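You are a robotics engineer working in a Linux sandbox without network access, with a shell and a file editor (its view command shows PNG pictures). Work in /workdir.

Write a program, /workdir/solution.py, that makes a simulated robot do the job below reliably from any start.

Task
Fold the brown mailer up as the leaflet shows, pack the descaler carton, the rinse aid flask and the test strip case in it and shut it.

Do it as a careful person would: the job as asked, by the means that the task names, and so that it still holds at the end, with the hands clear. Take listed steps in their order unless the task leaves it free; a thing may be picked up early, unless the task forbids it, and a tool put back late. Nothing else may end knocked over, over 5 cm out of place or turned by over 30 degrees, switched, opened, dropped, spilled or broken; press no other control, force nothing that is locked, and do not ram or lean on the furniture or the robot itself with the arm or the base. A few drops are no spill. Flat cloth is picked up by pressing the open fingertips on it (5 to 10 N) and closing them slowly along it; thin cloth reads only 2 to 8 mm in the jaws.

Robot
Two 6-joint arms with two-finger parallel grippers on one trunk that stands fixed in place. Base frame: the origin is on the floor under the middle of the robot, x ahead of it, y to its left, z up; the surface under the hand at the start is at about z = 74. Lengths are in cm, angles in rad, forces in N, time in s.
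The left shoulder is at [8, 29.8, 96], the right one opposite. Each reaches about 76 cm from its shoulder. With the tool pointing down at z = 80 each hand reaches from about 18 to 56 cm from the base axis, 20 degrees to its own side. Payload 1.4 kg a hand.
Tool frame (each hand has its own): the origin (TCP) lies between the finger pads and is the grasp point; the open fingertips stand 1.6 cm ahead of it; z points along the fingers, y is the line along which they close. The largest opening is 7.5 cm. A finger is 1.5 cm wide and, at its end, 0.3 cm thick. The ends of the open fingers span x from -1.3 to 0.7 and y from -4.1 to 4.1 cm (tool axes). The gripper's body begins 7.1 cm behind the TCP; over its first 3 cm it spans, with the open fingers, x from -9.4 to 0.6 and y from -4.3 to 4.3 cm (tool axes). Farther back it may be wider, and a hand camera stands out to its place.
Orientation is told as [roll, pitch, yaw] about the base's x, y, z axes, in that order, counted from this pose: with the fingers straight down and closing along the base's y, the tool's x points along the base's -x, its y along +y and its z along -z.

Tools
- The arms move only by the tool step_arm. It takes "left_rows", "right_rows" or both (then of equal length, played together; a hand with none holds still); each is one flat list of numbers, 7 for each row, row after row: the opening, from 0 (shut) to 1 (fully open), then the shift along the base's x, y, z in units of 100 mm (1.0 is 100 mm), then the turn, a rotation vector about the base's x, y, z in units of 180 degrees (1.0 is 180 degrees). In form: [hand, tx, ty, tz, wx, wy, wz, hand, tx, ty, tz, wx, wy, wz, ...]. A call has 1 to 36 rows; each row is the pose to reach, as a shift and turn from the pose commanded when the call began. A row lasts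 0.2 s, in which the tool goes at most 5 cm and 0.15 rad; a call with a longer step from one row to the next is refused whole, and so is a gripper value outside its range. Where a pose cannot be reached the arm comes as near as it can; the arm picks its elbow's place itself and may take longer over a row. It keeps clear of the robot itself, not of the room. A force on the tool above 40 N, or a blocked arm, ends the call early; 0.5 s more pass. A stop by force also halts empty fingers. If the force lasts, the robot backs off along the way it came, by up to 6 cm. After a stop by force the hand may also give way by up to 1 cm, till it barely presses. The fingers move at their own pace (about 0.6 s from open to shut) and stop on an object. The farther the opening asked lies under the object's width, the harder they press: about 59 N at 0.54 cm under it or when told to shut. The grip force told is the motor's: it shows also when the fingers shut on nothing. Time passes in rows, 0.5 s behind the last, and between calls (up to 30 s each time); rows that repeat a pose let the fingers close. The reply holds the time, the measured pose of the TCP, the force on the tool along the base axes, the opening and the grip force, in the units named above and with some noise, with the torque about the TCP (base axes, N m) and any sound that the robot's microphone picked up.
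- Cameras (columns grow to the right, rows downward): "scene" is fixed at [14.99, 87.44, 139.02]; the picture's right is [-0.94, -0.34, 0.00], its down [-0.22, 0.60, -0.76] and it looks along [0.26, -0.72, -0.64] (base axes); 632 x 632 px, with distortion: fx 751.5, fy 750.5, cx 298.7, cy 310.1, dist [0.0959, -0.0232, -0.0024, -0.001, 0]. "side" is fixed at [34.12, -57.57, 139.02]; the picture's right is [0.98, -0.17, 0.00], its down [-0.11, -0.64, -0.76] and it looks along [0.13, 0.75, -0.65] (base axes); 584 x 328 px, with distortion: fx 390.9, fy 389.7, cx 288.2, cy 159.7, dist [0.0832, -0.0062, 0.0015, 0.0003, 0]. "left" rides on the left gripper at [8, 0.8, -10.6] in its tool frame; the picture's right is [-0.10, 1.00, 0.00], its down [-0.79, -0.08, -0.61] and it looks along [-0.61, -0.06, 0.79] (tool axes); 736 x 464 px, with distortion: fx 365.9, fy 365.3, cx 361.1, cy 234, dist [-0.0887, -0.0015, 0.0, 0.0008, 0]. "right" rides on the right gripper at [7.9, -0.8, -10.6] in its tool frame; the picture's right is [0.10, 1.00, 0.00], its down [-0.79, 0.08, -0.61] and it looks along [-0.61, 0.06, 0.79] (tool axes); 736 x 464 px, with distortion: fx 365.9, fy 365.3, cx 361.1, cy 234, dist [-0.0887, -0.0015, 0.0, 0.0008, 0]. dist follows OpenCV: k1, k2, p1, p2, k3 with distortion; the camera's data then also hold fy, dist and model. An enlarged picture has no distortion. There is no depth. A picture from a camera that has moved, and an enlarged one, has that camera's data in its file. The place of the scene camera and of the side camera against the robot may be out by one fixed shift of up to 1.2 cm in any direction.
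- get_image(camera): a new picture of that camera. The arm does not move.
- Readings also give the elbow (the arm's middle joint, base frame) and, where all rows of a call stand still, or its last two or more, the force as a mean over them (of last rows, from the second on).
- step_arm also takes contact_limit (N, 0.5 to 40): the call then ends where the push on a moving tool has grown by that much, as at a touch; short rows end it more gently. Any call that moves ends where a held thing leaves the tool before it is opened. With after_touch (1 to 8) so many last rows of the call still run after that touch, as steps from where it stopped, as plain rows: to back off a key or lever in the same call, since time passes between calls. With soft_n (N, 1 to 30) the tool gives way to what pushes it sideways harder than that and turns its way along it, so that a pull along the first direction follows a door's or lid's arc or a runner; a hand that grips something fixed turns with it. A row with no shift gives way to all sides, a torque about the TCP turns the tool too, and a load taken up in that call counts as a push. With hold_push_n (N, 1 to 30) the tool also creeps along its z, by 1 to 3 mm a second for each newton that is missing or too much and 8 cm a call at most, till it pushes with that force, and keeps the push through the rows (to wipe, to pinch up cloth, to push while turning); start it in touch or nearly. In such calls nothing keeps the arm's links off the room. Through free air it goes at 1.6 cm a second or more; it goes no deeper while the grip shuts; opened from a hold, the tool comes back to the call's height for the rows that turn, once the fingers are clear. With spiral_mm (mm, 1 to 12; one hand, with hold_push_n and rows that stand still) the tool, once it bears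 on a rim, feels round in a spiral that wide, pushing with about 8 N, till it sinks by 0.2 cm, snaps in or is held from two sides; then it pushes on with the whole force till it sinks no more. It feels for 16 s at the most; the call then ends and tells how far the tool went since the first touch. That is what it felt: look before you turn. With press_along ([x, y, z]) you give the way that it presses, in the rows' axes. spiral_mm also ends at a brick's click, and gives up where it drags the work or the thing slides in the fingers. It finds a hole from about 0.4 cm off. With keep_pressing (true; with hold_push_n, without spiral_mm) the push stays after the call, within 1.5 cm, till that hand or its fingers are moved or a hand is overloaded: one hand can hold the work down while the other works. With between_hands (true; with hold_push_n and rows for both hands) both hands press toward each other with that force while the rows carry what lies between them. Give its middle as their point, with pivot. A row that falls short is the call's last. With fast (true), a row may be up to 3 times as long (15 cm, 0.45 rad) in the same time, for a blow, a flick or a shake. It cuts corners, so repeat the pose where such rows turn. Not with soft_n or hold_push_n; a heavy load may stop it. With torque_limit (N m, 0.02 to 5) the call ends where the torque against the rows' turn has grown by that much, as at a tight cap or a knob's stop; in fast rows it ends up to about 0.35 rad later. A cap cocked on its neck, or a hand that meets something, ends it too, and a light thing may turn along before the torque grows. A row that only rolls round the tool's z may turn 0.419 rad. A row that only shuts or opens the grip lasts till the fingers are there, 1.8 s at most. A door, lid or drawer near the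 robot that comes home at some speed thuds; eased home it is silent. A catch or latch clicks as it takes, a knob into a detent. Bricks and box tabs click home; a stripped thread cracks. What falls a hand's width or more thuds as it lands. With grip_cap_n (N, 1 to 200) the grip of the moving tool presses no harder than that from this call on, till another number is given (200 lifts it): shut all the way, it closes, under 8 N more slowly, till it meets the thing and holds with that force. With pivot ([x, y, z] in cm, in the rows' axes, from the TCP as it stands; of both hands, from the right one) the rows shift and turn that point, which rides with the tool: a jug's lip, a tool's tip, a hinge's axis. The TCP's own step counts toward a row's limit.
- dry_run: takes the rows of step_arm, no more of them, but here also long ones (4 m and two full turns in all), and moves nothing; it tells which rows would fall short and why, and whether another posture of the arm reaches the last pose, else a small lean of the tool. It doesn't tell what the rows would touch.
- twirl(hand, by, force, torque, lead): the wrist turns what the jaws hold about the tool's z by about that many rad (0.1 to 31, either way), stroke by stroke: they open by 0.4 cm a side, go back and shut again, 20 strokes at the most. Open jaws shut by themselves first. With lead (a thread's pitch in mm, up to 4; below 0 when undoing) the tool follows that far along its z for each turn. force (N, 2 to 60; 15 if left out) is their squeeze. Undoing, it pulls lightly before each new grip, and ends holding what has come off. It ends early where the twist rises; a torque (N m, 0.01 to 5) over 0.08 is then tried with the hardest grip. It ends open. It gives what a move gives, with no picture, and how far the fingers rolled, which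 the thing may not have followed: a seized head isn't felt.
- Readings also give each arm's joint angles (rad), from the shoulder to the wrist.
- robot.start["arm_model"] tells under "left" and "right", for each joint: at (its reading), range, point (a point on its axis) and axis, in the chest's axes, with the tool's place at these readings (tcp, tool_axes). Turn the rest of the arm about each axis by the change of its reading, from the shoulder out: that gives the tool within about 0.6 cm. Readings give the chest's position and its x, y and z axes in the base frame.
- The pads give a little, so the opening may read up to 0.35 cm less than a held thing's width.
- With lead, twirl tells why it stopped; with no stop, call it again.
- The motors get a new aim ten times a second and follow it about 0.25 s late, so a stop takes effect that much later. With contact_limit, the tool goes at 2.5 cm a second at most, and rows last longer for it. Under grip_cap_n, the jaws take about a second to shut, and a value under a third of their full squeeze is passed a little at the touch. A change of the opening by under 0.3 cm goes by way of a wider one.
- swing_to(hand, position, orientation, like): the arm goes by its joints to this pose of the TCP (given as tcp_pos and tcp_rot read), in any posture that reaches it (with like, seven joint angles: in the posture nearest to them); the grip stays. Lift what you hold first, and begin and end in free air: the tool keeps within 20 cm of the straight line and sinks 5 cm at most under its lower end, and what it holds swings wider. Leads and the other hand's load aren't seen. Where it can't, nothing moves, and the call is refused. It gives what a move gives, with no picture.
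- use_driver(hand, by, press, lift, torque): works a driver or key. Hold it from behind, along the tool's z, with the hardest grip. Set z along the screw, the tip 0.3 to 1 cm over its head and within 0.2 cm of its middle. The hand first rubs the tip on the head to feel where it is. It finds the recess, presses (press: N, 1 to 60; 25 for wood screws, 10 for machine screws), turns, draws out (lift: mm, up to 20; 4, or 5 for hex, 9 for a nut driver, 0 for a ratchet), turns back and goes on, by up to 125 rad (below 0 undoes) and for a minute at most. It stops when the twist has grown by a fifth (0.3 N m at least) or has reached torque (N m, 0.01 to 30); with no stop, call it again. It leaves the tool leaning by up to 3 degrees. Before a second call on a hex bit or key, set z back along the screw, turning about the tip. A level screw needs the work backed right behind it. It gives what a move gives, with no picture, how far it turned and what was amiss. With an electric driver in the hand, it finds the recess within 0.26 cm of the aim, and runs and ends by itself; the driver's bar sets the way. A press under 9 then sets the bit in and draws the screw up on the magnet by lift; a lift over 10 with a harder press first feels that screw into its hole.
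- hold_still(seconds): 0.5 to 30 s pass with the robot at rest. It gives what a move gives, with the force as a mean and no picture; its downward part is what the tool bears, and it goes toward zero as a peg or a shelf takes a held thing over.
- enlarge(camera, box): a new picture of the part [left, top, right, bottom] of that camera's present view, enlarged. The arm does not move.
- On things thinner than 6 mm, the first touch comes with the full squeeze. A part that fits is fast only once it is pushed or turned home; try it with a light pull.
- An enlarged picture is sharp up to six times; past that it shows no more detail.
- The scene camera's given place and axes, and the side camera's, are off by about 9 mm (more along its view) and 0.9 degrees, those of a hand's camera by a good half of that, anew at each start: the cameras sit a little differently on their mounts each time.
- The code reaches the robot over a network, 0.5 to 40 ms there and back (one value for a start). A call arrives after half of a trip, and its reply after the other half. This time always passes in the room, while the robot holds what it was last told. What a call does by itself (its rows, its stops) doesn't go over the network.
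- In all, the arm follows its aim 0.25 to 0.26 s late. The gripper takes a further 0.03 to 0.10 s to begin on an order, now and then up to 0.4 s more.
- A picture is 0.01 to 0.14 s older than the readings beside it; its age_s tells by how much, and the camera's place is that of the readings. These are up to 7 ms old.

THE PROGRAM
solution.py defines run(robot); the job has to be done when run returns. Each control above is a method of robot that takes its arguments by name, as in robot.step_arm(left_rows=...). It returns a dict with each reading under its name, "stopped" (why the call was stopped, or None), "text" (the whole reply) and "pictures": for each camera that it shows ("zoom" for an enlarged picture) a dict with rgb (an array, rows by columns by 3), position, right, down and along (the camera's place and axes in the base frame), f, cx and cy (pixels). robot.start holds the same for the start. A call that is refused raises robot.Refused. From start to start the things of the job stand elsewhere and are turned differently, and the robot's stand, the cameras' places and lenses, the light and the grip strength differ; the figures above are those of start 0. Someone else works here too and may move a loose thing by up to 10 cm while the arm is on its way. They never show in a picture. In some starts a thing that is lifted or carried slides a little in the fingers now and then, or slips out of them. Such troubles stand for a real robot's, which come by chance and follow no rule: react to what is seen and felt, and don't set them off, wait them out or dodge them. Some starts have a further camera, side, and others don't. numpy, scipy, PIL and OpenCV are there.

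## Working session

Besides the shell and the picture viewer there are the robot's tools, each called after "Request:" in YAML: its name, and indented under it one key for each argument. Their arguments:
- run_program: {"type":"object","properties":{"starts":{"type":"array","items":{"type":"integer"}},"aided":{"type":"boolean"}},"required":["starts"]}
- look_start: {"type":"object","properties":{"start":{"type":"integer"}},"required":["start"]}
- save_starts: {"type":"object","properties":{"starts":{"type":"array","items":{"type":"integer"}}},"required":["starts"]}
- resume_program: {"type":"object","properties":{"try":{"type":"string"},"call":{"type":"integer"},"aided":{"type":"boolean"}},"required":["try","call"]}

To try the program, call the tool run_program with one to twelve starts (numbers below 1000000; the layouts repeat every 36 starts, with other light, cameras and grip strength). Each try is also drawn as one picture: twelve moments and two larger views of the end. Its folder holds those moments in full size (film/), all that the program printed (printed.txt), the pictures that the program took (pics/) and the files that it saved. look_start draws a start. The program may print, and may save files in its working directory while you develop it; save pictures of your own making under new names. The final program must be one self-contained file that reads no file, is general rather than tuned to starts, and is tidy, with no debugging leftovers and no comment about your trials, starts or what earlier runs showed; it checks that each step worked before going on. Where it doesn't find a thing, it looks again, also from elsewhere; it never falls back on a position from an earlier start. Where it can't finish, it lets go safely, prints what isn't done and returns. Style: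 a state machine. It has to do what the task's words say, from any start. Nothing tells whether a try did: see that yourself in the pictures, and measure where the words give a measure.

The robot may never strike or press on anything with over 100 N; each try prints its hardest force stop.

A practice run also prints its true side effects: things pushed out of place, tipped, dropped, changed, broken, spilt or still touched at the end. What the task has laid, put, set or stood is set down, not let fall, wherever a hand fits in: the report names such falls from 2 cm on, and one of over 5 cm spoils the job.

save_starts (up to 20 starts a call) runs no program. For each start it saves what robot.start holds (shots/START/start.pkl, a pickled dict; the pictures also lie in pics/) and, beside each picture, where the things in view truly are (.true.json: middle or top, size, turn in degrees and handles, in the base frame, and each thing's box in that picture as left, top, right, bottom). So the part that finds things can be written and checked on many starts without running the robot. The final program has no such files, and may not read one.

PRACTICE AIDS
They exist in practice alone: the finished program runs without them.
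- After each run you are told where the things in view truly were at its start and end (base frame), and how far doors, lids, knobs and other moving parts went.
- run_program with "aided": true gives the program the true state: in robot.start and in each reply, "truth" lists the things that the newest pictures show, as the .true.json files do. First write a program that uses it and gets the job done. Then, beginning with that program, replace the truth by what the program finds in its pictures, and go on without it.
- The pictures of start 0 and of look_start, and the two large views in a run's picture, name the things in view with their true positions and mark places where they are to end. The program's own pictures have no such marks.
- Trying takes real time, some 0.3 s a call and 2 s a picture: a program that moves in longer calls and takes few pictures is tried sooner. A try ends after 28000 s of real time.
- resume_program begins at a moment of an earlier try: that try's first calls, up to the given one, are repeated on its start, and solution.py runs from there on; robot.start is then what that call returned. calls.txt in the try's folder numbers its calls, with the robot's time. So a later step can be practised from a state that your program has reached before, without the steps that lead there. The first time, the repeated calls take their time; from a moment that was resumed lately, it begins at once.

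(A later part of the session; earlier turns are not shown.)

```bash
cd /workdir; for f in f1 e9 e14 e16 e26 e27 e28 e32 e33 e34 tap mk; do echo "#### $f"; cat dev/$f.py; done
```

```text
#### f1
def fine(s,tag,h):
    s.note(); a=s.ang; n=h+' '; O,T,I=a[n+'outer wall'],a[n+'wall top'],a[n+'inner wall']
    x=9.82+6.91*cs(O)+0.68*cs(O+T)+7.06*cs(O+T+I); z=0.15+6.91*sn(O)+0.68*sn(O+T)+7.06*sn(O+T+I); r=s.G.r
    print('%-9s t%.0f O%.1f T%.1f I%.1f tab x%.2f z%.2f'%(tag,r['t'],O,T,I,x,z),'BW',a['back wall'],'FW',a['front wall'],'e',s.F.R.T@s.G.err(h)[0],'F',np.round(s.F.R.T@s.G.force(h)),'g',r[h+'_gripper_width'],r[h+'_gripper_force'])
def straddle(k,width,z,t=0,f=(0,0,0),x=9.97):
    return W(A(k*x,-0.4,z),-way(k*X,90-t),Y,width/7.5,f,k*X,22)
def notch(k,t,width,push=0,z=3.9,inward=2):
    o=k*X; p,R,g,_=W(A(k*9.97,-0.4,z),-way(o,90-t),Y,width/7.5,jaw=o,lean=22); f=-push*Z-inward*o
    return p,R,g,A(*f,*np.cross((A(k*9.4,-0.4,7)-p)/100,f))
#### e9
def front(s):
    s.park('left')
    h,m=s.wedge('front wall',150,[((x,y),0) for x in (3.5,7) for y in (-1,1)]); w=m['back'][-1]; s.move(h,[drawn(w,6,0.6)]); s.let_go(OTHER[h]); s.park(OTHER[h]); s.look(); s.mark('front'); s.shot()
    grip=clamp(A(4*(1 if h=='right' else -1),-5.39,4.6),-Z,X*(-1 if h=='right' else 1),0)
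    s.over(h,drawn(grip,6,0.6)); s.move(h,[drawn(grip,6,0.6),opened(grip,0.6)],free=True); s.move(h,[grip],hold=4); s.mark('gripped',h)
    s.carry(h,grip,(34,0),-90); s.move(h,[opened(grip,0.4)],hold=2); s.move(h,[drawn(grip,6,0.4)]); s.park(h); s.look(); s.mark('placed'); s.shot(); checkpoint(s,'placed')
def wing(s,k,top=168):
    h=HAND[k]; s.pry(h+' lid wing',(h,))
    h,m=s.wedge(h+' lid wing',top,[((-k*x,y),0) for x in (3,6) for y in (15,17.5)],(h,),6); s.move(h,[drawn(m['back'][-1],6,0.6)]); s.let_go(OTHER[h]); s.park(OTHER[h]); s.park(h); s.look(); s.mark('wing'); s.shot()
def crank(s,h,grip,steps):
    C=A(0,12.3,0.15); path=[]
    for w,l,down in steps:
        Mw=0.317*(0.47*w+5)*D; Ml=0.29*(0.47*(w-l)+5)*D; top=A(0,5.39,0.15)+6.91*way(Y,w)
        p,=turned([grip],C,Rx(l),top-C); f=(Mw+Ml)/0.069*way(Y,w+90)-down*way(Y,w)
        path.append(loaded(p,f,np.cross((top-p[0])/100,f)-Ml*X))
    s.move(h,path,step=1)
def back(s):
    s.hold('left',holder((-5.5,-0.2),Y,25,g=0.2)); grip=clamp(A(8.72,16.3,2.0),-Z,Y,25)
    s.over('right',drawn(grip,7,0.6)); s.move('right',[drawn(grip,7,0.6),opened(grip,0.6)],free=True); s.G.settle('right'); s.move('right',[grip],hold=4); s.mark('gripped','right'); checkpoint(s,'wing')
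    for st in ((15,0,0),(30,0,0),(50,0,0),(70,0,2),(90,0,4)):
        crank(s,'right',grip,[st]); s.mark('crank %d'%st[0],'right')
    s.shot(); checkpoint(s,'crank90')
def work(s):
    front(s); wing(s,1); checkpoint(s,'wing1'); back(s)
def run(robot): work(begin(robot))
#### e14
def place(s,c,h='left'):
    k=-SIDE[h]; a=s.ang.get('front wall',84); grip=clamp(A(4*k,-5.39,0.15)+4.5*way(-Y,a),-way(-Y,a),-k*X,0)
    s.over(h,drawn(grip,6,0.6)); s.move(h,[drawn(grip,6,0.6),opened(grip,0.6)],free=True); s.move(h,[grip],hold=4); s.mark('gripped',h)
    s.carry(h,grip,c,-90); s.move(h,[opened(grip,0.4)],hold=2); s.move(h,[drawn(grip,7,0.4)]); s.look('all'); s.mark('placed')
def wing(s,k,top=168):
    h=HAND[k]; s.pry(h+' lid wing',(h,))
    h,m=s.wedge(h+' lid wing',top,[((-k*x,y),0) for x in (3,6) for y in (15,17.5)],(h,),6); s.move(h,[drawn(m['back'][-1],6,0.6)]); s.let_go(OTHER[h]); s.park(OTHER[h]); s.park(h); s.look('all'); s.mark('wing'); s.shot()
def crank_at(grip,w,l,down,u=1):
    C=A(0,12.3,0.15); Mw=u*0.38*(0.47*w+5)*D; Ml=u*0.35*(0.47*(w-l)+5)*D; top=A(0,5.39,0.15)+6.91*way(Y,w)
    p,=turned([grip],C,Rx(l),top-C); f=(Mw+Ml)/0.069*way(Y,w+90)-down*way(Y,w)
    return loaded(p,f,np.cross((top-p[0])/100*A(0,1,1),f)-Ml*X)
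def back(s):
    h='right'; s.hold('left',holder((-6,-0.8),Y,22,g=0.2)); grip=clamp(A(8.72,16.3,2.0),-Z,Y,24)
    s.over(h,drawn(grip,7,0.6)); s.move(h,[drawn(grip,7,0.6),opened(grip,0.6)],free=True); s.G.settle(h); s.move(h,[grip],hold=4); s.mark('gripped',h)
    s.move(h,[crank_at(grip,*st) for st in ((15,0,0),(30,0,0),(50,0,0),(70,0,2),(90,0,4))],step=1); s.mark('crank 90',h)
    s.move(h,[crank_at(grip,*st) for st in ((100,2,6),(110,4,9))],step=1); s.mark('crank 110',h); s.let_go('left'); s.park('left'); s.mark('free',h); checkpoint(s,'crank110')
    for st in ((125,7,8),(138,10,6),(150,14,3),(158,18,2)): s.move(h,[crank_at(grip,*st)],step=1); s.mark('crank %d'%st[0],h)
    s.shot(); s.wait(10); s.mark('held',h)
    for w in (140,122,106,92): p=crank_at(grip,w,8+10*(w-90)/68,2+4*(w>100),(w-90)/68); s.move(h,[p],step=1); s.mark('ease %d'%w,h)
    s.move(h,[opened(loaded(p,(0,0,0)),0.5)],hold=2); s.move(h,[drawn(p,7,0.5)]); s.park(h); s.look('all'); s.mark('back'); checkpoint(s,'back')
def ears(s,k):
    h=HAND[k]; s.hold(OTHER[h],holder((-k*20.5,0),Y,0,g=0.5) if 0 else holder((-k*20.5,0),-k*X,-10,g=1)); do_ear(s,k,1); s.look(); do_ear(s,k,-1); s.park(h); s.let_go(OTHER[h]); s.park(OTHER[h]); s.look('all'); s.mark('ears'); s.shot()
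def work(s):
    if s.sim: s.park('left'); s.park('right')
    else: wing(s,-1); place(s,(37,0)); checkpoint(s,'wings'); back(s)
    s.note(); ears(s,1); checkpoint(s,'ears1'); ears(s,-1); checkpoint(s,'ears')

#### e16
def prop(s,k,N=14):
    """hand k holds its back ear so that the back wall stands upright"""
    h=HAND[k]; H=A(k*9.49,5.39,0.15)
    def w(wall,g):
        up=way(Y,wall); d=way(Y,wall+90); return W(H+3.4*d+4.4*up,-up,-d,g,lean=22)
    a=s.ang['back wall']; first=w(a,0.4)
    s.over(h,raised(first,7),90); s.move(h,[raised(first,7),first],hold=1,free=True); s.G.settle(h); s.move(h,[w(a,0)],hold=3); s.move(h,[w(91,0),loaded(w(92,0),-N*Z)],hold=1); s.mark('propped',h)
    s.held[h]=dict(leave=[w(90,0),w(88,0.3),w(88,0.3),raised(w(88,0.3),8)])
def notch(k,t,width,push=0,z=3.9,inward=2):
    o=k*X; p,R,g,_=W(A(k*9.97,-0.4,z),-way(o,90-t),Y,width/7.5,jaw=o,lean=22); f=-push*Z-inward*o
    return p,R,g,A(*f,*np.cross((A(k*9.4,-0.4,7)-p)/100,f))
def finish(s,k):
    h=HAND[k]
    s.move(h,[notch(k,40,3.1,0,4.6)],step=1); s.mark('notch',h)
    for F,z in ((8,4.2),(17,4.0),(26,3.9)): s.move(h,[notch(k,40,3.1,F,z)],step=1,hold=1); s.mark('press %d'%F,h)
    s.wait(4); s.mark('held',h)
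    s.move(h,[opened(notch(k,38,2.9,26),2.3/7.5)],kw=dict(grip_cap_n=20),hold=1); s.mark('closing',h)
    for t in (28,18,9,0):
        wd=3.3*sn(t)+0.98*cs(t); s.move(h,[opened(notch(k,t,wd,26,inward=1),(wd-0.8)/7.5)],step=1); s.mark('swing %d'%t,h)
    w=notch(k,0,0.98,26,inward=0); s.move(h,[opened(w,0)],kw=dict(grip_cap_n=200),hold=3); s.mark('shut',h); s.shot(at=(5,0,4),rad=14)
    w=notch(k,0,0.98,0,inward=0); s.move(h,[opened(w,0),opened(w,0.35),opened(w,0.35),raised(w,8,0.35)],hold=1); s.mark('left')
def start_roll(s,k):
    h=HAND[k]; m=roll(k); s.over(h,m['over'][0],88); s.move(h,m['over'],hold=1,free=True); s.G.settle(h); s.move(h,m['meet'],step=0.5,hold=1); s.mark('met',h)
    for part in ('lift','curl','home'): s.move(h,m[part],step=1); s.mark(part,h)
def work(s):
    s.note(); s.let_go('left'); s.look('all'); prop(s,-1); s.look(); start_roll(s,1); checkpoint(s,'home'); finish(s,1); checkpoint(s,'side1')
def run(robot): work(begin(robot))
#### e26
def fork(k,x,z,t,width,f=(0,0,0),g=None):
    """outer fingertip at (x,z), tool tilted outward by t"""
    o=k*X; p,R,gg,_=W(A(k*x,-0.4,z),-way(o,90-t),Y,width/7.5,jaw=o,lean=22); f=A(k*f[0],0,f[2])
    return p,R,gg if g is None else g,A(*f,*np.cross((A(k*9.4,-0.4,7)-p)/100,f))
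def lead(k,x,z,t,width,f=(0,0,0)): return fork(k,x+width*cs(t),z-width*sn(t),t,width,f)
def side3(s,k):
    h=HAND[k]; m=roll(k); s.over(h,m['over'][0],88); s.move(h,m['over'],hold=1,free=True); s.G.settle(h); s.move(h,m['meet'],step=0.5,hold=1); s.mark('met',h)
    s.move(h,m['lift'],step=1); fine(s,'lift',h)
    s.move(h,[lead(k,18,6.5,45,3),lead(k,17,6.5,45,3)]); fine(s,'open',h)
    for x,z,f in ((15,7.0,(-2,0,0)),(12,8.5,(-2.5,0,0)),(9.3,8.6,(-3,0,-1)),(8.5,8.3,(-5,0,-4)),(7.9,7.9,(-4,0,-6))): s.move(h,[lead(k,x,z,45,3,f)],step=1); fine(s,'push',h)
    checkpoint(s,'home%d'%k)
    for z,f in ((5,8),(4.2,10),(3.5,14),(3.3,20),(3.2,27)): s.move(h,[fork(k,10,z,45,3,(-2,0,-f))],step=1); fine(s,'down %d'%f,h)
    s.wait(6); fine(s,'held',h); checkpoint(s,'pressed%d'%k)
    s.move(h,[fork(k,10,3.9,42,3.6,(-1,0,-3))],hold=1); fine(s,'eased',h)
    s.move(h,[fork(k,10,3.6,20,3.6,(-1,0,-2)),fork(k,10,3.0,0,3.2)]); fine(s,'upright',h); checkpoint(s,'upright%d'%k)
    s.move(h,[fork(k,10,2.6,0,2.0,(0,0,-2))]); fine(s,'2.0',h)
    s.move(h,[fork(k,10,2.4,0,1.0,(0,0,-6),0)],hold=2); fine(s,'shut',h)
    s.move(h,[fork(k,10,2.4,0,1.0,g=wd/7.5) for wd in (0.45,0.6,0.7,0.8,0.87,0.94,1.0,1.07,1.15,1.3,1.6)]); fine(s,'ramp',h)
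    s.move(h,[fork(k,10.7,2.4,0,2.6),fork(k,10.7,9.5,0,2.6)]); fine(s,'left',h); checkpoint(s,'caught%d'%k)
def work(s):
    k=-1; h='left'
    side3(s,k); s.park(h); s.let_go('right'); s.park('right'); s.look('all'); s.mark('side'); checkpoint(s,'side2')
def run(robot): work(begin(robot))
#### e27
def grip_wall(s,k,N=12):
    h=HAND[k]; w=lambda z,g,f=0:W(A(k*9.48,0,z),-Z,Y,g,-f*Z,lean=22)
    s.over(h,w(10,0.4),88); s.move(h,[w(10,0.4),w(4,0.4)],hold=1,free=True); s.G.settle(h); s.move(h,[w(4,0)],hold=3); s.move(h,[w(4,0,N)],hold=1); s.mark('wall held',h)
    s.held[h]=dict(leave=[w(4,0),w(4,0.4),w(4,0.4),w(11,0.4)])
def finish(s,k):
    h=HAND[k]
    s.move(h,[fork(k,10,3.6,24,3.2,(-1,0,-2))],kw=dict(grip_cap_n=200)); fine(s,'eased',h)
    s.let_go('right'); grip_wall(s,-k); s.look()
    s.move(h,[fork(k,10.6,2.8,-8,3.2)]); fine(s,'upright',h); checkpoint(s,'upright%d'%k)
    s.move(h,[fork(k,10.6,2.8,-8,1.6,(0,0,-4),0)],hold=2); fine(s,'shut',h)
    s.move(h,[fork(k,10.6,2.6,-8,1.6,(0,0,-7),0)],kw=dict(grip_cap_n=12),hold=2); fine(s,'cap12',h)
    s.move(h,[fork(k,10.7,1.7,-8,1.6,(0,0,-14),0)],step=0.3); fine(s,'slid',h)
    s.move(h,[fork(k,10.7,1.7,-8,1.6,g=wd/7.5) for wd in (0.6,0.8,1.0,1.2,1.4,1.6,1.8,2.0,2.3)],kw=dict(grip_cap_n=200)); fine(s,'ramp',h)
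    s.move(h,[fork(k,11,2.4,0,2.8),fork(k,11,9.5,0,2.8)]); fine(s,'left',h); checkpoint(s,'caught%d'%k)
    w=lambda z,f=0:W(A(k*9.3,-0.4,z),-Z,Y,0,-f*Z,lean=22)
    s.move(h,[w(8.8),w(8.2)],hold=2,free=True); s.G.settle(h); s.move(h,[w(7.5,3),w(7.3,17)],step=0.4,hold=2); fine(s,'pressed',h)
    s.move(h,[w(7.3),w(12)],hold=1); fine(s,'left',h)
def work(s):
    k=-1; h='left'
    finish(s,k); s.park(h); s.let_go('right'); s.park('right'); s.look('all'); s.mark('side'); checkpoint(s,'side2')
#### e28
LH=A(0,5.39,7.06)
def lid_point(L,K=0,r=0,u=10.46,out=0.15):
    return LH+u*way(Y,90+L)+r*way(Y,90+L+K)-out*way(Y,180+L+K)
def brief(s,tag,h):
    if not s.sim: s.G.zoom('side',s.F.P(0,1,10),14); s.G.r['truth']=s.G.truth
    r=s.G.r; s.note(); a=s.ang; m=things(r).get('mailer',{})
    print('%-9s t%.0f'%(tag,r['t']),m.get('centre'),m.get('yaw'),m.get('tilt'),' '.join('%s%.0f'%(n,a.get(k,-999)) for n,k in (('L','lid'),('K','tuck flap'),('FW','front wall'),('lw','left lid wing'),('rw','right lid wing'))),'e',np.round(s.F.R.T@s.G.err(h)[0],1),'F',np.round(s.F.R.T@s.G.force(h)))
    if s.sim: s.robot.snap(tag); s.robot.hits={k:v for k,v in s.robot.hits.items() if not ('_mid' in k[0] and k[1].endswith(('inner_wall','outer_wall','tuck_flap')))}; s.robot.report()
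def corner(s,k,lean=35):
    h=HAND[k]; g=W(A(k*9.48,-1.5,4.6),-Z,Y,0,lean=lean)
    s.over(h,raised(g,6,0.4),87); s.move(h,[raised(g,6,0.4),opened(g,0.4)],hold=1,free=True); s.G.settle(h); s.move(h,[g],hold=3); s.move(h,[loaded(g,-4*Z)]); brief(s,'corner',h); s.look()
    up=(g[0]+A(0,-1.5,4.5),g[1],0.25,g[3]); s.held[h]=dict(leave=[g,opened(g,0.25),opened(g,0.25),up,(up[0]+A(k*9,0,2),up[1],0.3,g[3])])
def slant(k,tilt,rho,spin):
    z=Rx(rho)@-way(k*X,90-tilt); return z,Y*cs(spin)+way(k*X,180-tilt)*sn(spin)
def astride(k,L,K,width,F=0,C=0,back=0,tilt=68,M=0):
    """jaws either side of the tuck's side edge"""
    a=L+K; u=np.clip((-20-a)/66,0,1); P=lid_point(L,K,2.6,out=0)+k*(7.7+back)*X
    R=Rx(a)@Rz(-k*22*u)@aim(*slant(k,75+32*u,0,90)); f=-F*way(Y,L)-C*way(Y,90+L)
    return P,R,width/7.5,A(*f,*(M*X))
def tip_on(k,L,K,r,x,tilt,rho,spin,F=0,ft=0,off=0):
    """fingertip on the outer face of the tuck, or of the lid for r below 0"""
    K=K*(r>0); n=way(Y,L+K); R=aim(*slant(k,tilt,rho,spin)); P=lid_point(L,K,r,out=0.15+off)+k*x*X
    corners=np.array([(a,b,1.6) for a in (-.6,.6) for b in (-.3,.3)])@R.T; p=P-R[:,2]*1.6+n*(1.6*R[:,2]@n-(corners@n).min()); f=-F*n+ft*way(Y,90+L+K)
    return p,R,0,A(*f,*np.cross((P-p)/100,f))
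def shut(s,k,L0):
    h=HAND[k]; o=OTHER[h]; first=astride(k,L0,0,4.5,back=4.5)
    s.over(h,raised(first,3),84); s.move(h,[first,astride(k,L0,0,4.5),astride(k,L0,0,2)],hold=1,free=True); brief(s,'astride',h)
    for L,wd in ((-70,1.7),(-45,1.3),(-18,1.0)): s.move(h,[astride(k,L,3,wd,2)],step=1); brief(s,'lift %d'%L,h)
    s.move(h,[astride(k,-18,3,0,1.5)],hold=2); s.move(h,[astride(k,-12,5,0,1,7,M=0.1)]); brief(s,'gripped',h); s.let_go(o); brief(s,'free',h)
    for L,C in ((10,7),(30,6),(53,4)): s.move(h,[astride(k,L,3,0,1,C,M=0.15)],step=1); brief(s,'crank %d'%L,h)
    checkpoint(s,'cranked')
    back=lambda L,F,off=0,ft=0:tip_on(-k,L,0,-6.6,2,42,0,0,F,ft,off)
    s.move(o,[raised(back(53,0,1.5),2),back(53,0,0.8)],free=True,step=2); s.move(o,[back(53,3),back(60,15,0,-6)],step=0.5); brief(s,'backed',o)
    s.move(h,[astride(k,53,2,0),astride(k,53,2,4),astride(k,53,2,4)]); brief(s,'open',o); s.move(h,[astride(k,53,2,4,back=5)]); brief(s,'off',o); s.move(o,[back(72,15,0,-3),back(88,12)],step=0.5); brief(s,'down',o); s.look(); checkpoint(s,'down')
    front=lambda L,K,rho,F=0,ft=0,off=0,r=4.8:tip_on(k,L,K,r,1.5,35,rho,90,F,ft,off)
    s.move(o,[back(88,11)]); s.move(h,[raised(astride(k,53,2,0,back=5),2),front(88,0,0,off=5),front(88,0,0,off=0.3)],free=True); brief(s,'moved',h)
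    for L,K,rho,F,ft,N in ((87,12,0,4,0,12),(85,32,0,6,0,10),(81,52,0,6,0,7),(73,76,8,6,-1,5),(60,95,18,6,-1,4),(49,105,24,6,0,4),(47,114,26,6,0,5),(54,113,26,6,1,8),(62,107,26,4,1,14)):
        s.G.play(step=1,**{h:world(s.F,[front(L,K,rho,F,ft)]),o:world(s.F,[back(L,N)])}); brief(s,'L%d K%d'%(L,K),h)
    checkpoint(s,'entered'); w=front(62,98,26); s.G.play(step=1,**{h:world(s.F,[w]),o:world(s.F,[back(66,18)])}); brief(s,'left',o)
    s.move(o,[back(80,18),back(88,18)],step=0.4); brief(s,'pushed',o)
    top=lambda L,F,off=0:tip_on(k,L,0,-1.5,1.5,25,0,90,F,0,off)
    s.move(h,[raised(w,7),top(66,0,1.5)]); s.move(h,[top(70,4),top(90,8),top(90,15)],step=1); brief(s,'pressed',h); s.move(o,[back(88,0),back(88,0,5)]); s.park(o)
    s.wait(10); brief(s,'held',h); s.move(h,[top(90,0),top(90,0,6)],step=1); s.park(h); s.look('all'); brief(s,'shut',h); s.wait(20); s.look('all'); brief(s,'later',h)
def work(s):
    if s.sim: s.park('left'); s.park('right')
    else: s.G.zoom('side',s.F.P(0,16,7),8); print(angles(s.G.truth)); s.G.r['truth']=s.G.truth; s.note()
    corner(s,-1); checkpoint(s,'corner'); shut(s,1,s.ang.get('lid',-86))
def run(robot): work(begin(robot))
#### e32
def edge_grip(k,L,K,width,r=4.2,back=0,Mt=0,ML=0):
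    a=L+K; u=np.clip((-20-a)/66,0,1); P=lid_point(L,K,r,out=0)+k*(7.9+back)*X
    R=Rx(a)@Rz(-k*22*u)@aim(*slant(k,75+32*u,0,90)); f=(Mt-ML)/0.1046*way(Y,L); m=np.cross((lid_point(L,0,0,out=0)-P)/100,f)*A(1,0,0)+Mt*X
    return P,R,width/7.5,A(*f,*m)
def vee(L,K,lean,width,r=4.2,Mt=0,ML=0,off=0,x=2.5,pinch=0):
    P=lid_point(L,K,r,out=0.3+off)+x*X; N=Mt/(r/100); T=(ML*100-N*(r+10.46*cs(K)))/(10.46*sn(K)); f=-N*way(Y,L+K)+T*way(Y,90+L+K)
    return W(P,-way(Y,90+lean),-X,width/7.5,f*(1-pinch)-5*pinch*Z,-Y)
def reach_lid(L,K,lean,r=4.2):
    P=lid_point(L,K,r); n=way(Y,L); return (0.15-(P-LH)@n)/(way(Y,lean)@n)
def twist(s,k,L0):
    h=HAND[k]; first=edge_grip(k,L0,0,4.5,back=4.5)
    s.over(h,raised(first,3),84); s.move(h,[first,edge_grip(k,L0,0,4.5),edge_grip(k,L0,0,2)],hold=1,free=True); brief(s,'astride',h)
    s.move(h,[edge_grip(k,L0+3,0,0)],hold=2); brief(s,'gripped',h)
    for L,K,Mt,ML in ((-78,25,.1,.04),(-70,55,.2,.08),(-55,80,.27,.15),(-38,88,.28,.22)):
        s.move(h,[edge_grip(k,L,K,0,Mt=Mt,ML=ML)],step=1); brief(s,'tw %d %d'%(L,K),h); s.G.trim(h,0.5)
    s.wait(5); checkpoint(s,'twisted')
    for L,K,Mt,ML in ((-20,70,.1,.28),(-3,55,0,.28),(-35,52,0,0)):
        s.move(h,[edge_grip(k,L,K,0,Mt=Mt,ML=ML)],step=1); brief(s,'tw %d %d'%(L,K),h)
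    s.G.bias[h][:]=0; s.move(h,[edge_grip(k,-35,52,2.5),edge_grip(k,-35,52,2.5),edge_grip(k,-35,52,2.5,back=5)]); p,R=s.G.des[h]; s.G.go(h,p+5*Z); brief(s,'free',h); checkpoint(s,'creased')
def tuck_in(s,k):
    h=HAND[k]; o=OTHER[h]; p,R=s.G.des[h]; s.G.travel(h,A(42,-28,100),aim(A(sn(22),0,-cs(22)),Y)); s.look('all'); L,K=s.ang['lid'],s.ang['tuck flap']
    first=vee(L,K,26,3,off=3); s.over(h,raised(first,4),90); s.move(h,[raised(first,4),first],free=True,hold=1); s.G.settle(h); brief(s,'behind',h)
    for L,K,lean,wd,Mt,ML in ((-38,66,22,4,.06,.03),(-33,80,17,5,.14,.05),(-28,90,12,6,.2,.08),(-10,92,5,7,.2,.18),(10,92,-2,7,.2,.27),(25,92,-6,7,.2,.28),(35,92,-8,7,.22,.28)):
        s.move(h,[vee(L,K,lean,wd,Mt=Mt,ML=ML)],step=1); brief(s,'v %d %d'%(L,K),h); s.G.trim(h,0.6)
        if L==-28: s.let_go(o); p,R=s.G.des[o]; s.G.go(o,p+A(0,10,3)); brief(s,'alone',h); checkpoint(s,'alone')
    for L,K,lean in ((36,94,-6),(37,102,-2),(38,112,3),(46,113,10),(54,113,17),(62,110,22),(68,107,25)):
        wd=reach_lid(L,K,lean); s.move(h,[vee(L,K,lean,wd-0.2,Mt=.27,ML=.28,pinch=min(1,(K-85)/20))],step=1,hold=1); brief(s,'p %d %d %.1f'%(L,K,wd),h); s.G.trim(h,0.5)
    checkpoint(s,'entered')
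def work(s):
    if s.sim: s.park('left'); s.park('right'); corner(s,-1)
    else: s.look('all')
    o='left'; g=s.held[o]['leave'][0]; s.carry(o,g,(36.5,-5),-100); s.move(o,[loaded(g,-6*Z)]); s.look('all'); checkpoint(s,'moved')
    twist(s,1,s.ang.get('lid',-86)); tuck_in(s,1)
#### e33
def stop(k,off=0,F=0,out=0):
    return W(A(k*(2.5+out),6.3+off,3.9+0.55*out),-way(k*X,30),Y,5/7.5,-F*Y)
def hook(L,K,lean,width,r,N=0,T=0,x=-1,off=0):
    f=-N*way(Y,L+K)+T*way(Y,90+L+K); return W(lid_point(L,K,r,out=0.3+off)+x*X,-way(Y,90+lean),-X,width/7.5,f,-Y)
def where(s,h):
    p,R=s.G.pose(h); F=truth_frame(s.G.r) if 'mailer' in things(s.G.r) else s.F; g=s.G.r[h+'_gripper_width']; L,K=s.ang['lid'],s.ang['tuck flap']
    t=min((F.R.T@(p+R@A(0,k*g/2,1.6)-F.c) for k in (1,-1)),key=lambda v:v[1])-lid_point(L,K,0,out=0); print('      r %.1f off %.1f'%(t@way(Y,90+L+K),t@way(Y,L+K)),'left e',np.round(s.F.R.T@s.G.err('left')[0],1),np.round(s.F.R.T@s.G.force('left')))
def tuck_in(s,k):
    h=HAND[k]; o=OTHER[h]; p,R=s.G.des[h]; s.G.travel(h,A(42,-28,100),aim(A(sn(22),0,-cs(22)),Y)); s.look('all'); L,K=s.ang['lid'],s.ang['tuck flap']
    first=hook(L,K,28,3,5,off=2.5,x=2); s.over(h,raised(first,3),90); s.move(h,[raised(first,3),first],free=True,hold=1); s.G.settle(h); brief(s,'behind',h)
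    for L,K,lean,wd,N,T,x in ((-46,62,24,4,0.5,0,2),(-38,70,20,4,1.3,0,2),(-33,80,16,5,2.4,-0.5,2),(-30,90,12,6,3.2,-0.5,2)):
        s.move(h,[hook(L,K,lean,wd,5.1,N,T,x)],step=1); brief(s,'v %d %d'%(L,K),h); where(s,h); s.G.trim(h,0.6)
    s.G.sync(o); p,R=s.G.des[o]; up=s.F.V(0,-1.5,4.5); s.G.play(**{o:[(p,R,0.33),(p,R,0.33),(p+up,R,0.33),(p+up+s.F.V(-k*9,3,2),R,0.5)]},step=1.5); s.held.pop(o); brief(s,'alone',h); s.look(); checkpoint(s,'alone')
    for L,K,lean,N,T in ((-15,92,8,3.5,0),(5,94,3,3.6,0.7)):
        s.move(h,[hook(L,K,lean,7,5,N,T,2)],step=1); brief(s,'v %d %d'%(L,K),h); where(s,h); s.G.trim(h,0.6)
    s.look(); s.move(o,[W(A(-k*19,4,11),-way(-k*X,60),Y,5/7.5,lean=10),stop(-k,2,0,10),stop(-k,2),stop(-k,0.2)],free=True); s.G.settle(o); brief(s,'stop',o); checkpoint(s,'stop')
    sweep(s,k)
def sweep(s,k):
    h=HAND[k]; o=OTHER[h]
    for L,K,lean,N,T,F in ((12,105,3,5,1.5,0),(20,114,3,7,2.5,0),(30,114,5,7,2.5,1),(40,114,9,7,2.5,2.5),(48,114,13,7,2.5,3.5),(55,114,17,7,2.5,4),(62,113,21,7,2.5,4)):
        s.G.play(step=1,**{h:world(s.F,[hook(L,K,lean,7,5,N,T,2)]),o:world(s.F,[stop(-k,0,F)])}); brief(s,'s %d %d'%(L,K),h); where(s,h); s.G.trim(h,0.4)
    checkpoint(s,'entered')
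def work(s):
    if s.sim:
        s.park('left'); s.park('right'); corner(s,-1); o='left'; g=s.held[o]['leave'][0]; s.carry(o,g,(36.5,-5),-100); s.move(o,[loaded(g,-6*Z)]); s.look('all'); twist(s,1,-86)
    tuck_in(s,1)
#### e34
def heel(L,lean,width,F,u=5,x=2,off=0): return W(lid_point(L,0,0,u,0.15+off)+x*X,-way(Y,90+lean),-X,width/7.5,-F*Z,Y)
def work(s):
    h='right'; o='left'; s.look('all'); s.G.bias[h][:]=0
    s.move(h,[heel(73,14,6.5,4)],step=0.7); brief(s,'heel',h); s.move(h,[heel(78,2,7.5,7)],step=0.7); brief(s,'off',h)
    s.move(o,[stop(-1,1.5,0,0),stop(-1,2,0,10)]); brief(s,'clear',h); s.look()
    for L,F in ((84,10),(90,13),(90,20)): s.move(h,[heel(L,0,7.5,F)],step=0.5); brief(s,'down %d'%F,h)
    checkpoint(s,'shut'); s.wait(10); brief(s,'held',h)
    for off in (0,0.5,1,2,4,8): s.move(h,[heel(90,0,7.5,0,off=off)],step=1); brief(s,'up %.1f'%off,h)
    s.park(h); s.park(o); s.look('all'); brief(s,'shut',h); s.wait(20); s.look('all'); brief(s,'later',h)
#### tap
class Tap:
    """dev: counts calls, saves and restores checkpoints"""
    def __init__(s,robot): s._r=robot; s.n=0; s.start=robot.start; s.Refused=robot.Refused
    def __getattr__(s,k):
        f=getattr(s._r,k)
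        def call(**kw): s.n+=1; return f(**kw)
        return call
def checkpoint(s,name):
    if not isinstance(s.robot,Tap): return
    G={k:v for k,v in s.G.__dict__.items() if k not in('robot','r','log','truth')}; J={k:v for k,v in s.__dict__.items() if k not in('robot','G','F')}
    pickle.dump(dict(n=s.robot.n,t=s.G.r['t'],G=G,J=J,F=(s.F.c,s.F.yaw),name=name),open('cp_%s.pkl'%name,'wb'))
def begin(robot):
    import base64
    s=Job(Tap(robot))
    if STATE:
        d=pickle.loads(base64.b64decode(STATE)); s.G.__dict__.update(d['G']); s.__dict__.update(d['J']); s.robot.n+=d['n']; s.F=Frame(*d['F'])
        print('resumed',d['name'],d['t'],s.G.r['t'])
    else: s.G.off={'left':A(-0.49,-0.5,0.67,-0.31,-0.21,-0.12)*D,'right':A(-0.6,-0.52,0.48,-0.13,-0.97,0.41)*D}
    return s
#### mk
import sys,glob,base64,pickle
src=''.join(open('/workdir/dev/%s.py'%f).read() for f in sys.argv[1].split()+['tap']); st=''
if len(sys.argv)>2:
    f,=glob.glob('/workdir/runs/%s*/cp_%s.pkl'%(sys.argv[2],sys.argv[3])); b=open(f,'rb').read(); st=base64.b64encode(b).decode(); d=pickle.loads(b)
    print(f.split('/')[-2],'call',d['n'],'t',d['t'],[l for l in open(f.rsplit('/',1)[0]+'/calls.txt') if l.startswith('%d '%d['n'])])
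open('/workdir/solution.py','w').write(src+'STATE=%r\n'%st)
```

```bash
cd /workdir; cat dev/v1.py; for f in cal fing run lay; do echo "#### $f"; cat sim/$f* ; done
```

```text
HALF=0.15
def mirrored(p,sx=1,sy=1):
    q=[(sx*x,sy*y) for x,y in p]; return q if sx*sy>0 else q[::-1]
def both(p): return p+mirrored(p,-1)
EAR=[(9.49,5.68),(14.2,5.68),(14.62,6.08),(14.62,10.5),(12.1,11.95),(9.49,12.18)]
WING=[(8.72,12.57),(9.9,12.7),(11.0,13.1),(12.9,14.6),(14.7,16.85),(14.72,19.9),(8.72,22.05)]
PANELS={'base':(None,(0,0),(0,0),both([(9.82,-5.39),(9.82,5.39)])),
 'front wall':('base',(0,-5.39),(-1,0),both([(9.49,-12.3),(9.49,-5.39)])),
 'back wall':('base',(0,5.39),(1,0),both([(9.49,5.39),(9.49,12.3)])),
 'lid':('back wall',(0,12.3),(1,0),both([(8.72,12.3),(8.72,22.76)])),
 'tuck flap':('lid',(0,22.76),(1,0),both([(8.35,22.76),(8.35,26.6),(7.6,28.3),(5.9,29.0)]))}
for nm,k in (('right',1),('left',-1)):
    PANELS[nm+' front ear']=('front wall',(k*9.49,0),(0,-k),mirrored(EAR,k,-1))
    PANELS[nm+' back ear']=('back wall',(k*9.49,0),(0,-k),mirrored(EAR,k))
    PANELS[nm+' lid wing']=('lid',(k*8.72,0),(0,-k),mirrored(WING,k))
    PANELS[nm+' outer wall']=('base',(k*9.82,0),(0,-k),mirrored([(9.82,-5.5),(16.73,-5.5),(16.73,5.5),(9.82,5.5)],k))
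    PANELS[nm+' wall top']=(nm+' outer wall',(k*16.73,0),(0,-k),mirrored([(16.73,-5.13),(17.41,-5.13),(17.41,5.13),(16.73,5.13)],k))
    PANELS[nm+' inner wall']=(nm+' wall top',(k*17.41,0),(0,-k),mirrored([(17.41,-5.13),(24.3,-4.82),(24.3,4.82),(17.41,5.13)],k))
NAMES=list(PANELS)
def edge_points(gap=0.45):
    out=[]
    def add(i,poly,skip):
        for a,b in zip(poly,poly[1:]+poly[:1]):
            a,b=A(*a),A(*b); L=np.linalg.norm(b-a); t=(b-a)/L; n=max(1,int(L/gap))
            for u in (np.arange(n)+0.5)/n:
                p=a+(b-a)*u
                if not skip(p,A(t[1],-t[0])): out.append((i,*p,t[1],-t[0]))
    polys=[np.array(v[3],np.float32) for v in PANELS.values()]
    for i,(n,v) in enumerate(PANELS.items()):
        kin=[j for j,m in enumerate(NAMES) if m==v[0] or PANELS[m][0]==n]
        add(i,v[3],lambda p,o:any(cv2.pointPolygonTest(polys[j],tuple(p+0.05*o),False)>0 for j in kin) or (n=='front wall' and abs(p[0])<1.2) or ('inner' in n and abs(o[0])>0.9 and 1.5<abs(p[1])<4.1))
    for sx in (1,-1):
        for sy in (1,-1): add(0,mirrored([(9.1,1.7),(9.1,3.95),(9.55,3.95),(9.55,1.7)],sx,sy),lambda p,o:False)
    out=np.array(out); return out[:,0].astype(int),out[:,1:3],out[:,3:5]
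E_PANEL,E_AT,E_OUT=edge_points()
def panel_frames(angle):
    R=np.empty((len(NAMES),3,3)); t=np.empty((len(NAMES),3)); R[0]=np.eye(3); t[0]=(0,0,HALF)
    for i,n in enumerate(NAMES[1:],1):
        par,pv,ax,_=PANELS[n]; j=NAMES.index(par); pv=A(*pv,0); Q=cv2.Rodrigues(A(*ax,0)*angle[i]*D)[0]
        R[i]=R[j]@Q; t[i]=t[j]+R[j]@(pv-Q@pv)
    return R,t
def features(rgb):
    c=np.log(cv2.GaussianBlur(rgb.astype(np.float32),(0,0),0.7)+12)
    return np.dstack([c.mean(2),c[...,0]-c[...,2],c[...,0]-c[...,1]])
def remap(F,uv):
    uv=np.nan_to_num(uv,nan=-99).astype(np.float32); return cv2.remap(F,uv[...,0],uv[...,1],cv2.INTER_LINEAR)
def moved(k,x,about):
    Q=rot(x[3:6]*D); return dict(k,position=about+Q@(k['position']-about)+x[:3],right=Q@k['right'],down=Q@k['down'],along=Q@k['along'])
def in_frame(k,F):
    return dict(k,position=F.R.T@(k['position']-F.c),**{a:F.R.T@k[a] for a in ('right','down','along')})
def rim(k,angle):
    R,t=panel_frames(angle); Re=R[E_PANEL]; P=np.einsum('nij,nj->ni',Re[:,:,:2],E_AT)+t[E_PANEL]
    P=P+Re[:,:,2]*HALF*np.sign(np.einsum('ni,ni->n',k['position']-P,Re[:,:,2]))[:,None]
    O=np.einsum('nij,nj->ni',Re[:,:,:2],E_OUT); T=np.cross(O,Re[:,:,2])
    uv=project(k,P); d=project(k,P+0.05*T)-uv; n=np.c_[d[:,1],-d[:,0]]/np.linalg.norm(d,axis=1)[:,None]
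    n*=np.sign(((project(k,P+0.05*O)-uv)*n).sum(1))[:,None]
    return P,uv,n
def search(Fe,uv,n,w):
    s=np.arange(-w-3,w+4); pr=remap(Fe,uv[:,None]+n[:,None]*s[None,:,None])
    inside=pr[:,:-6]; g=pr[:,4:-2]-pr[:,2:-4]
    card=(inside[...,1]>0.2)&(inside[...,1]<0.75)&(inside[...,2]<0.33)&(pr[:,6:,0]>0)
    e=np.hypot(np.minimum(g[...,0],0),2.0*np.minimum(g[...,1],0)+0*g[...,2])+2*np.maximum(g[...,2],0)
    return s[3:-3],e*card
def fit_camera(k,angle,log=False):
    Fe=features(k['rgb']); about=k['position']+15*k['along']; x=np.zeros(6)
    P,uv,n=rim(k,angle); ok=np.isfinite(n[:,0]); s,e=search(Fe,uv[ok],n[ok],60); e=cv2.GaussianBlur(cv2.dilate(np.minimum(e,0.3),np.ones((1,5))),(0,0),2.0,sigmaY=0.01)
    c=uv[ok]-(k['cx'],k['cy']); J=np.array([((project(moved(k,d,about),P[ok])-uv[ok])*n[ok]).sum(1) for d in np.r_[[np.r_[k['right'],0,0,0]],[np.r_[k['down'],0,0,0]],[np.r_[0,0,0,0,0,1.]],[np.r_[k['along'],0,0,0]]]*0.1]).T*10
    J=np.nan_to_num(J); g=np.stack(np.meshgrid(np.arange(-2,2.1,.2),np.arange(-2,2.1,.2),np.arange(-6,6.1,1),[-.6,0,.6]),-1).reshape(-1,4)
    idx=np.clip(np.rint(g@J.T).astype(int)+60,0,120); b=g[e[np.arange(len(e)),idx].sum(1).argmax()]
    x[:3]=b[0]*k['right']+b[1]*k['down']+b[3]*k['along']; x[5]=b[2]
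    for w in (14,10,7,5,4,3,3):
        kk=moved(k,x,about); P,uv,n=rim(kk,angle); ok=np.isfinite(n[:,0]); P,uv,n=P[ok],uv[ok],n[ok]
        s,e=search(Fe,uv,n,w); i=np.clip((np.minimum(e,0.35)*np.exp(-(s/w)**2)+0.05*e).argmax(1),1,2*w-1); r=np.arange(len(e)); a,b,c=e[r,i-1],e[r,i],e[r,i+1]
        d=s[i]+np.clip(0.5*(a-c)/np.minimum(a-2*b+c,-1e-6),-1,1); ok=b>0.12; P,uv,n,d=P[ok],uv[ok],n[ok],d[ok]
        J=np.array([((project(moved(k,x+0.02*u,about),P)-uv)*n).sum(1)/0.02 for u in np.eye(6)]).T; J=np.nan_to_num(J); dx=np.zeros(6); L=np.diag(1/A(1,1,1,3,3,3)**2)
        for it in range(5):
            W=1/(1+((d-J@dx)/(w/(2+it/2)))**2)**2; dx=np.linalg.solve(J.T@(J*W[:,None])+L,J.T@(W*d)-L@x)
        x=x+dx
    res=d-J@dx; return moved(k,x,about),x,(abs(res)<1.5).sum(),len(res),np.median(abs(res))
#### cal
from go import *
import os,sys
from scipy.optimize import least_squares
N=load('v1'); globals().update({k:v for k,v in N.items() if k[0]!='_'})
TR={20:((41.6,-2.1),-83),21:((37.1,1.7),-85)}
def data(n):
    d=pickle.load(open('data/c%d.pkl'%n,'rb')); f='data/c%d_fit.pkl'%n; F=Frame(*TR[n])
    if not os.path.exists(f):
        out=[]
        for e in d:
            k=dict(e['k'],rgb=cv2.imdecode(e['k']['rgb'],1)); kk,x,ni,na,med=fit_camera(in_frame(k,F),np.zeros(len(NAMES))); kk.pop('rgb'); out.append(dict(kk=kk,ni=ni))
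        pickle.dump(out,open(f,'wb'))
    return d,pickle.load(open(f,'rb')),F
M=lambda k:np.c_[k['right'],k['down'],k['along']]
def grav(h,q):
    """gravity torques of a rough mass model"""
    a=q[1]; f=q[1]+q[2]-FORE_A; J=jac(h,q,(-3.5,0,-11))
    t=J[2]*0.01*9.8*1.2
    t[1]+=-9.8*(0.264*np.sin(a)*(0.7+1.0+0.8)+0.252*np.sin(f)*(0.5+0.8)); t[2]+=-9.8*0.252*np.sin(f)*(0.5+0.8)
    return -t
if __name__=='__main__':
  for n in (20,21):
    d,fit,F=data(n)
    for mode in ('mount','off','off+sag','off+sag+lash'):
        rows=[]
        for e,f in zip(d,fit):
            if e['tag'].startswith('press') or f['ni']<100: continue
            h=e['h']; q=np.delete(e['r'][h+'_joint angles'],2); p,R=A(*e['r'][h+'_tcp_pos']),from_rpy(e['r'][h+'_tcp_rot']); qq=ik(h,p,R)
            rows.append((h,qq,R.T@(e['k']['position']-p),R.T@M(e['k']),f['kk'],grav(h,qq),np.sign(ik(h,*e['cmd'])-qq),e['tag']))
        def res(x,show=False):
            out=[]; B=Frame(F.c[:2]+x[:2],F.yaw+x[2])
            for h,q,cp,cR,kk,g,dr,tag in rows:
                o=3+(h=='right')*12; dq=x[o:o+6]*('off' in mode)+('sag' in mode)*x[27:33]*g+('lash' in mode)*x[33:39]*np.tanh(g/0.1)
                p,R=fk(h,q+dq*D); Q=rot(x[o+9:o+12]*D); c=p+R@(cp+x[o+6:o+9]); C=R@Q@cR
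                c2=B.c+B.R@kk['position']; C2=B.R@M(kk); tip=cR.T@(A(0,0,1.6)-cp)
                out.append(np.r_[(c+C@tip)-(c2+C2@tip),rvec(C@C2.T)/D*0.25])
            if show: return np.array(out)
            return np.r_[np.ravel(out),x*0.03,x[:2]*1.0,x[2]*0.2]
        x=least_squares(res,np.zeros(39)).x; r=res(x,True)
        print(n,mode,'n',len(rows),'tip rms',r[:,:3].std(0),'max',abs(r[:,:3]).max(),'rot',r[:,3:].std(0)*4)
        if 'sag' in mode: print('  box',x[:3],'L',x[3:15],'\n  R',x[15:27],'\n  sag',x[27:33],'lash',x[33:39])
#### fing
from go import *
N=load('v1'); globals().update({k:v for k,v in N.items() if k[0]!='_'})
def tool_cam(st,h):
    k=st['pictures'][h]; p,R=A(*st[h+'_tcp_pos']),from_rpy(st[h+'_tcp_rot'])
    return dict(k,position=R.T@(k['position']-p),**{a:R.T@k[a] for a in('right','down','along')})
S=[pickle.load(open('shots/%d/start.pkl'%n,'rb')) for n in range(36)]
CAMS={h:[tool_cam(st,h) for st in S] for h in HANDS}
if __name__=='__main__':
    from mont import mont
    ims=[]
    for h in HANDS:
        K=CAMS[h]
        for a in ('position','right','down','along'): v=np.array([k[a] for k in K]); print(h,a,v.mean(0).round(4).tolist(),v.std(0).round(4).tolist())
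        for n in (0,3,9,20):
            k=K[n]; im=cv2.resize((255*(k['rgb'][150:400,60:660,::-1]/255.)**0.55).astype(np.uint8),None,fx=4/3,fy=4/3,interpolation=cv2.INTER_CUBIC)
            for sg in (1,-1):
                for line in ([(0.6,0,1.6),(0.6,.3,1.6),(0.6,.88,-1.15),(0.6,2.85,-5.3)],[(0.6,0,1.6),(-.6,0,1.6),(-1.75,0,.3),(-3.5,0,-1.65),(-4.9,0,-3.2),(-6.35,0,-4.2)]):
                    P=(np.array(line)+(0,3.745,0))*(1,sg,1); uv=(project(k,P)-(60,150)+.5)*4/3-.5
                    for p in uv: cv2.circle(im,tuple((p*16).astype(int)),32,(0,0,255),-1,16,4)
            ims.append(im)
    mont(ims,2,800,'view/a.png')
#### run
#!/bin/bash
cd /workdir; PYTHONPATH=/workdir/sim:/workdir/dev:$PYTHONPATH OMP_NUM_THREADS=1 OPENBLAS_NUM_THREADS=1 exec python3 "$@"
#### lay
import json,glob,pickle,numpy as np
def layout(n):
    T={}
    for f in glob.glob('/workdir/shots/%d/pics/*.true.json'%n):
        for t in json.load(open(f))['things']: T[t['name']]=t
    return T
if __name__=='__main__':
  for n in range(36):
    T=layout(n); st=pickle.load(open('/workdir/shots/%d/start.pkl'%n,'rb'))
    f=lambda k:('(%4.0f,%4.0f,%4.0f)'%(*T[k]['centre'][:2],T[k]['yaw'])) if k in T else '       -        '
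    print('%2d'%n,*[f(k) for k in ('brown mailer','descaler carton','test strip case','rinse aid flask')],np.round(st['pictures']['scene']['position']).astype(int),np.round(st['pictures']['side']['position']).astype(int) if 'side' in st['pictures'] else '')
```

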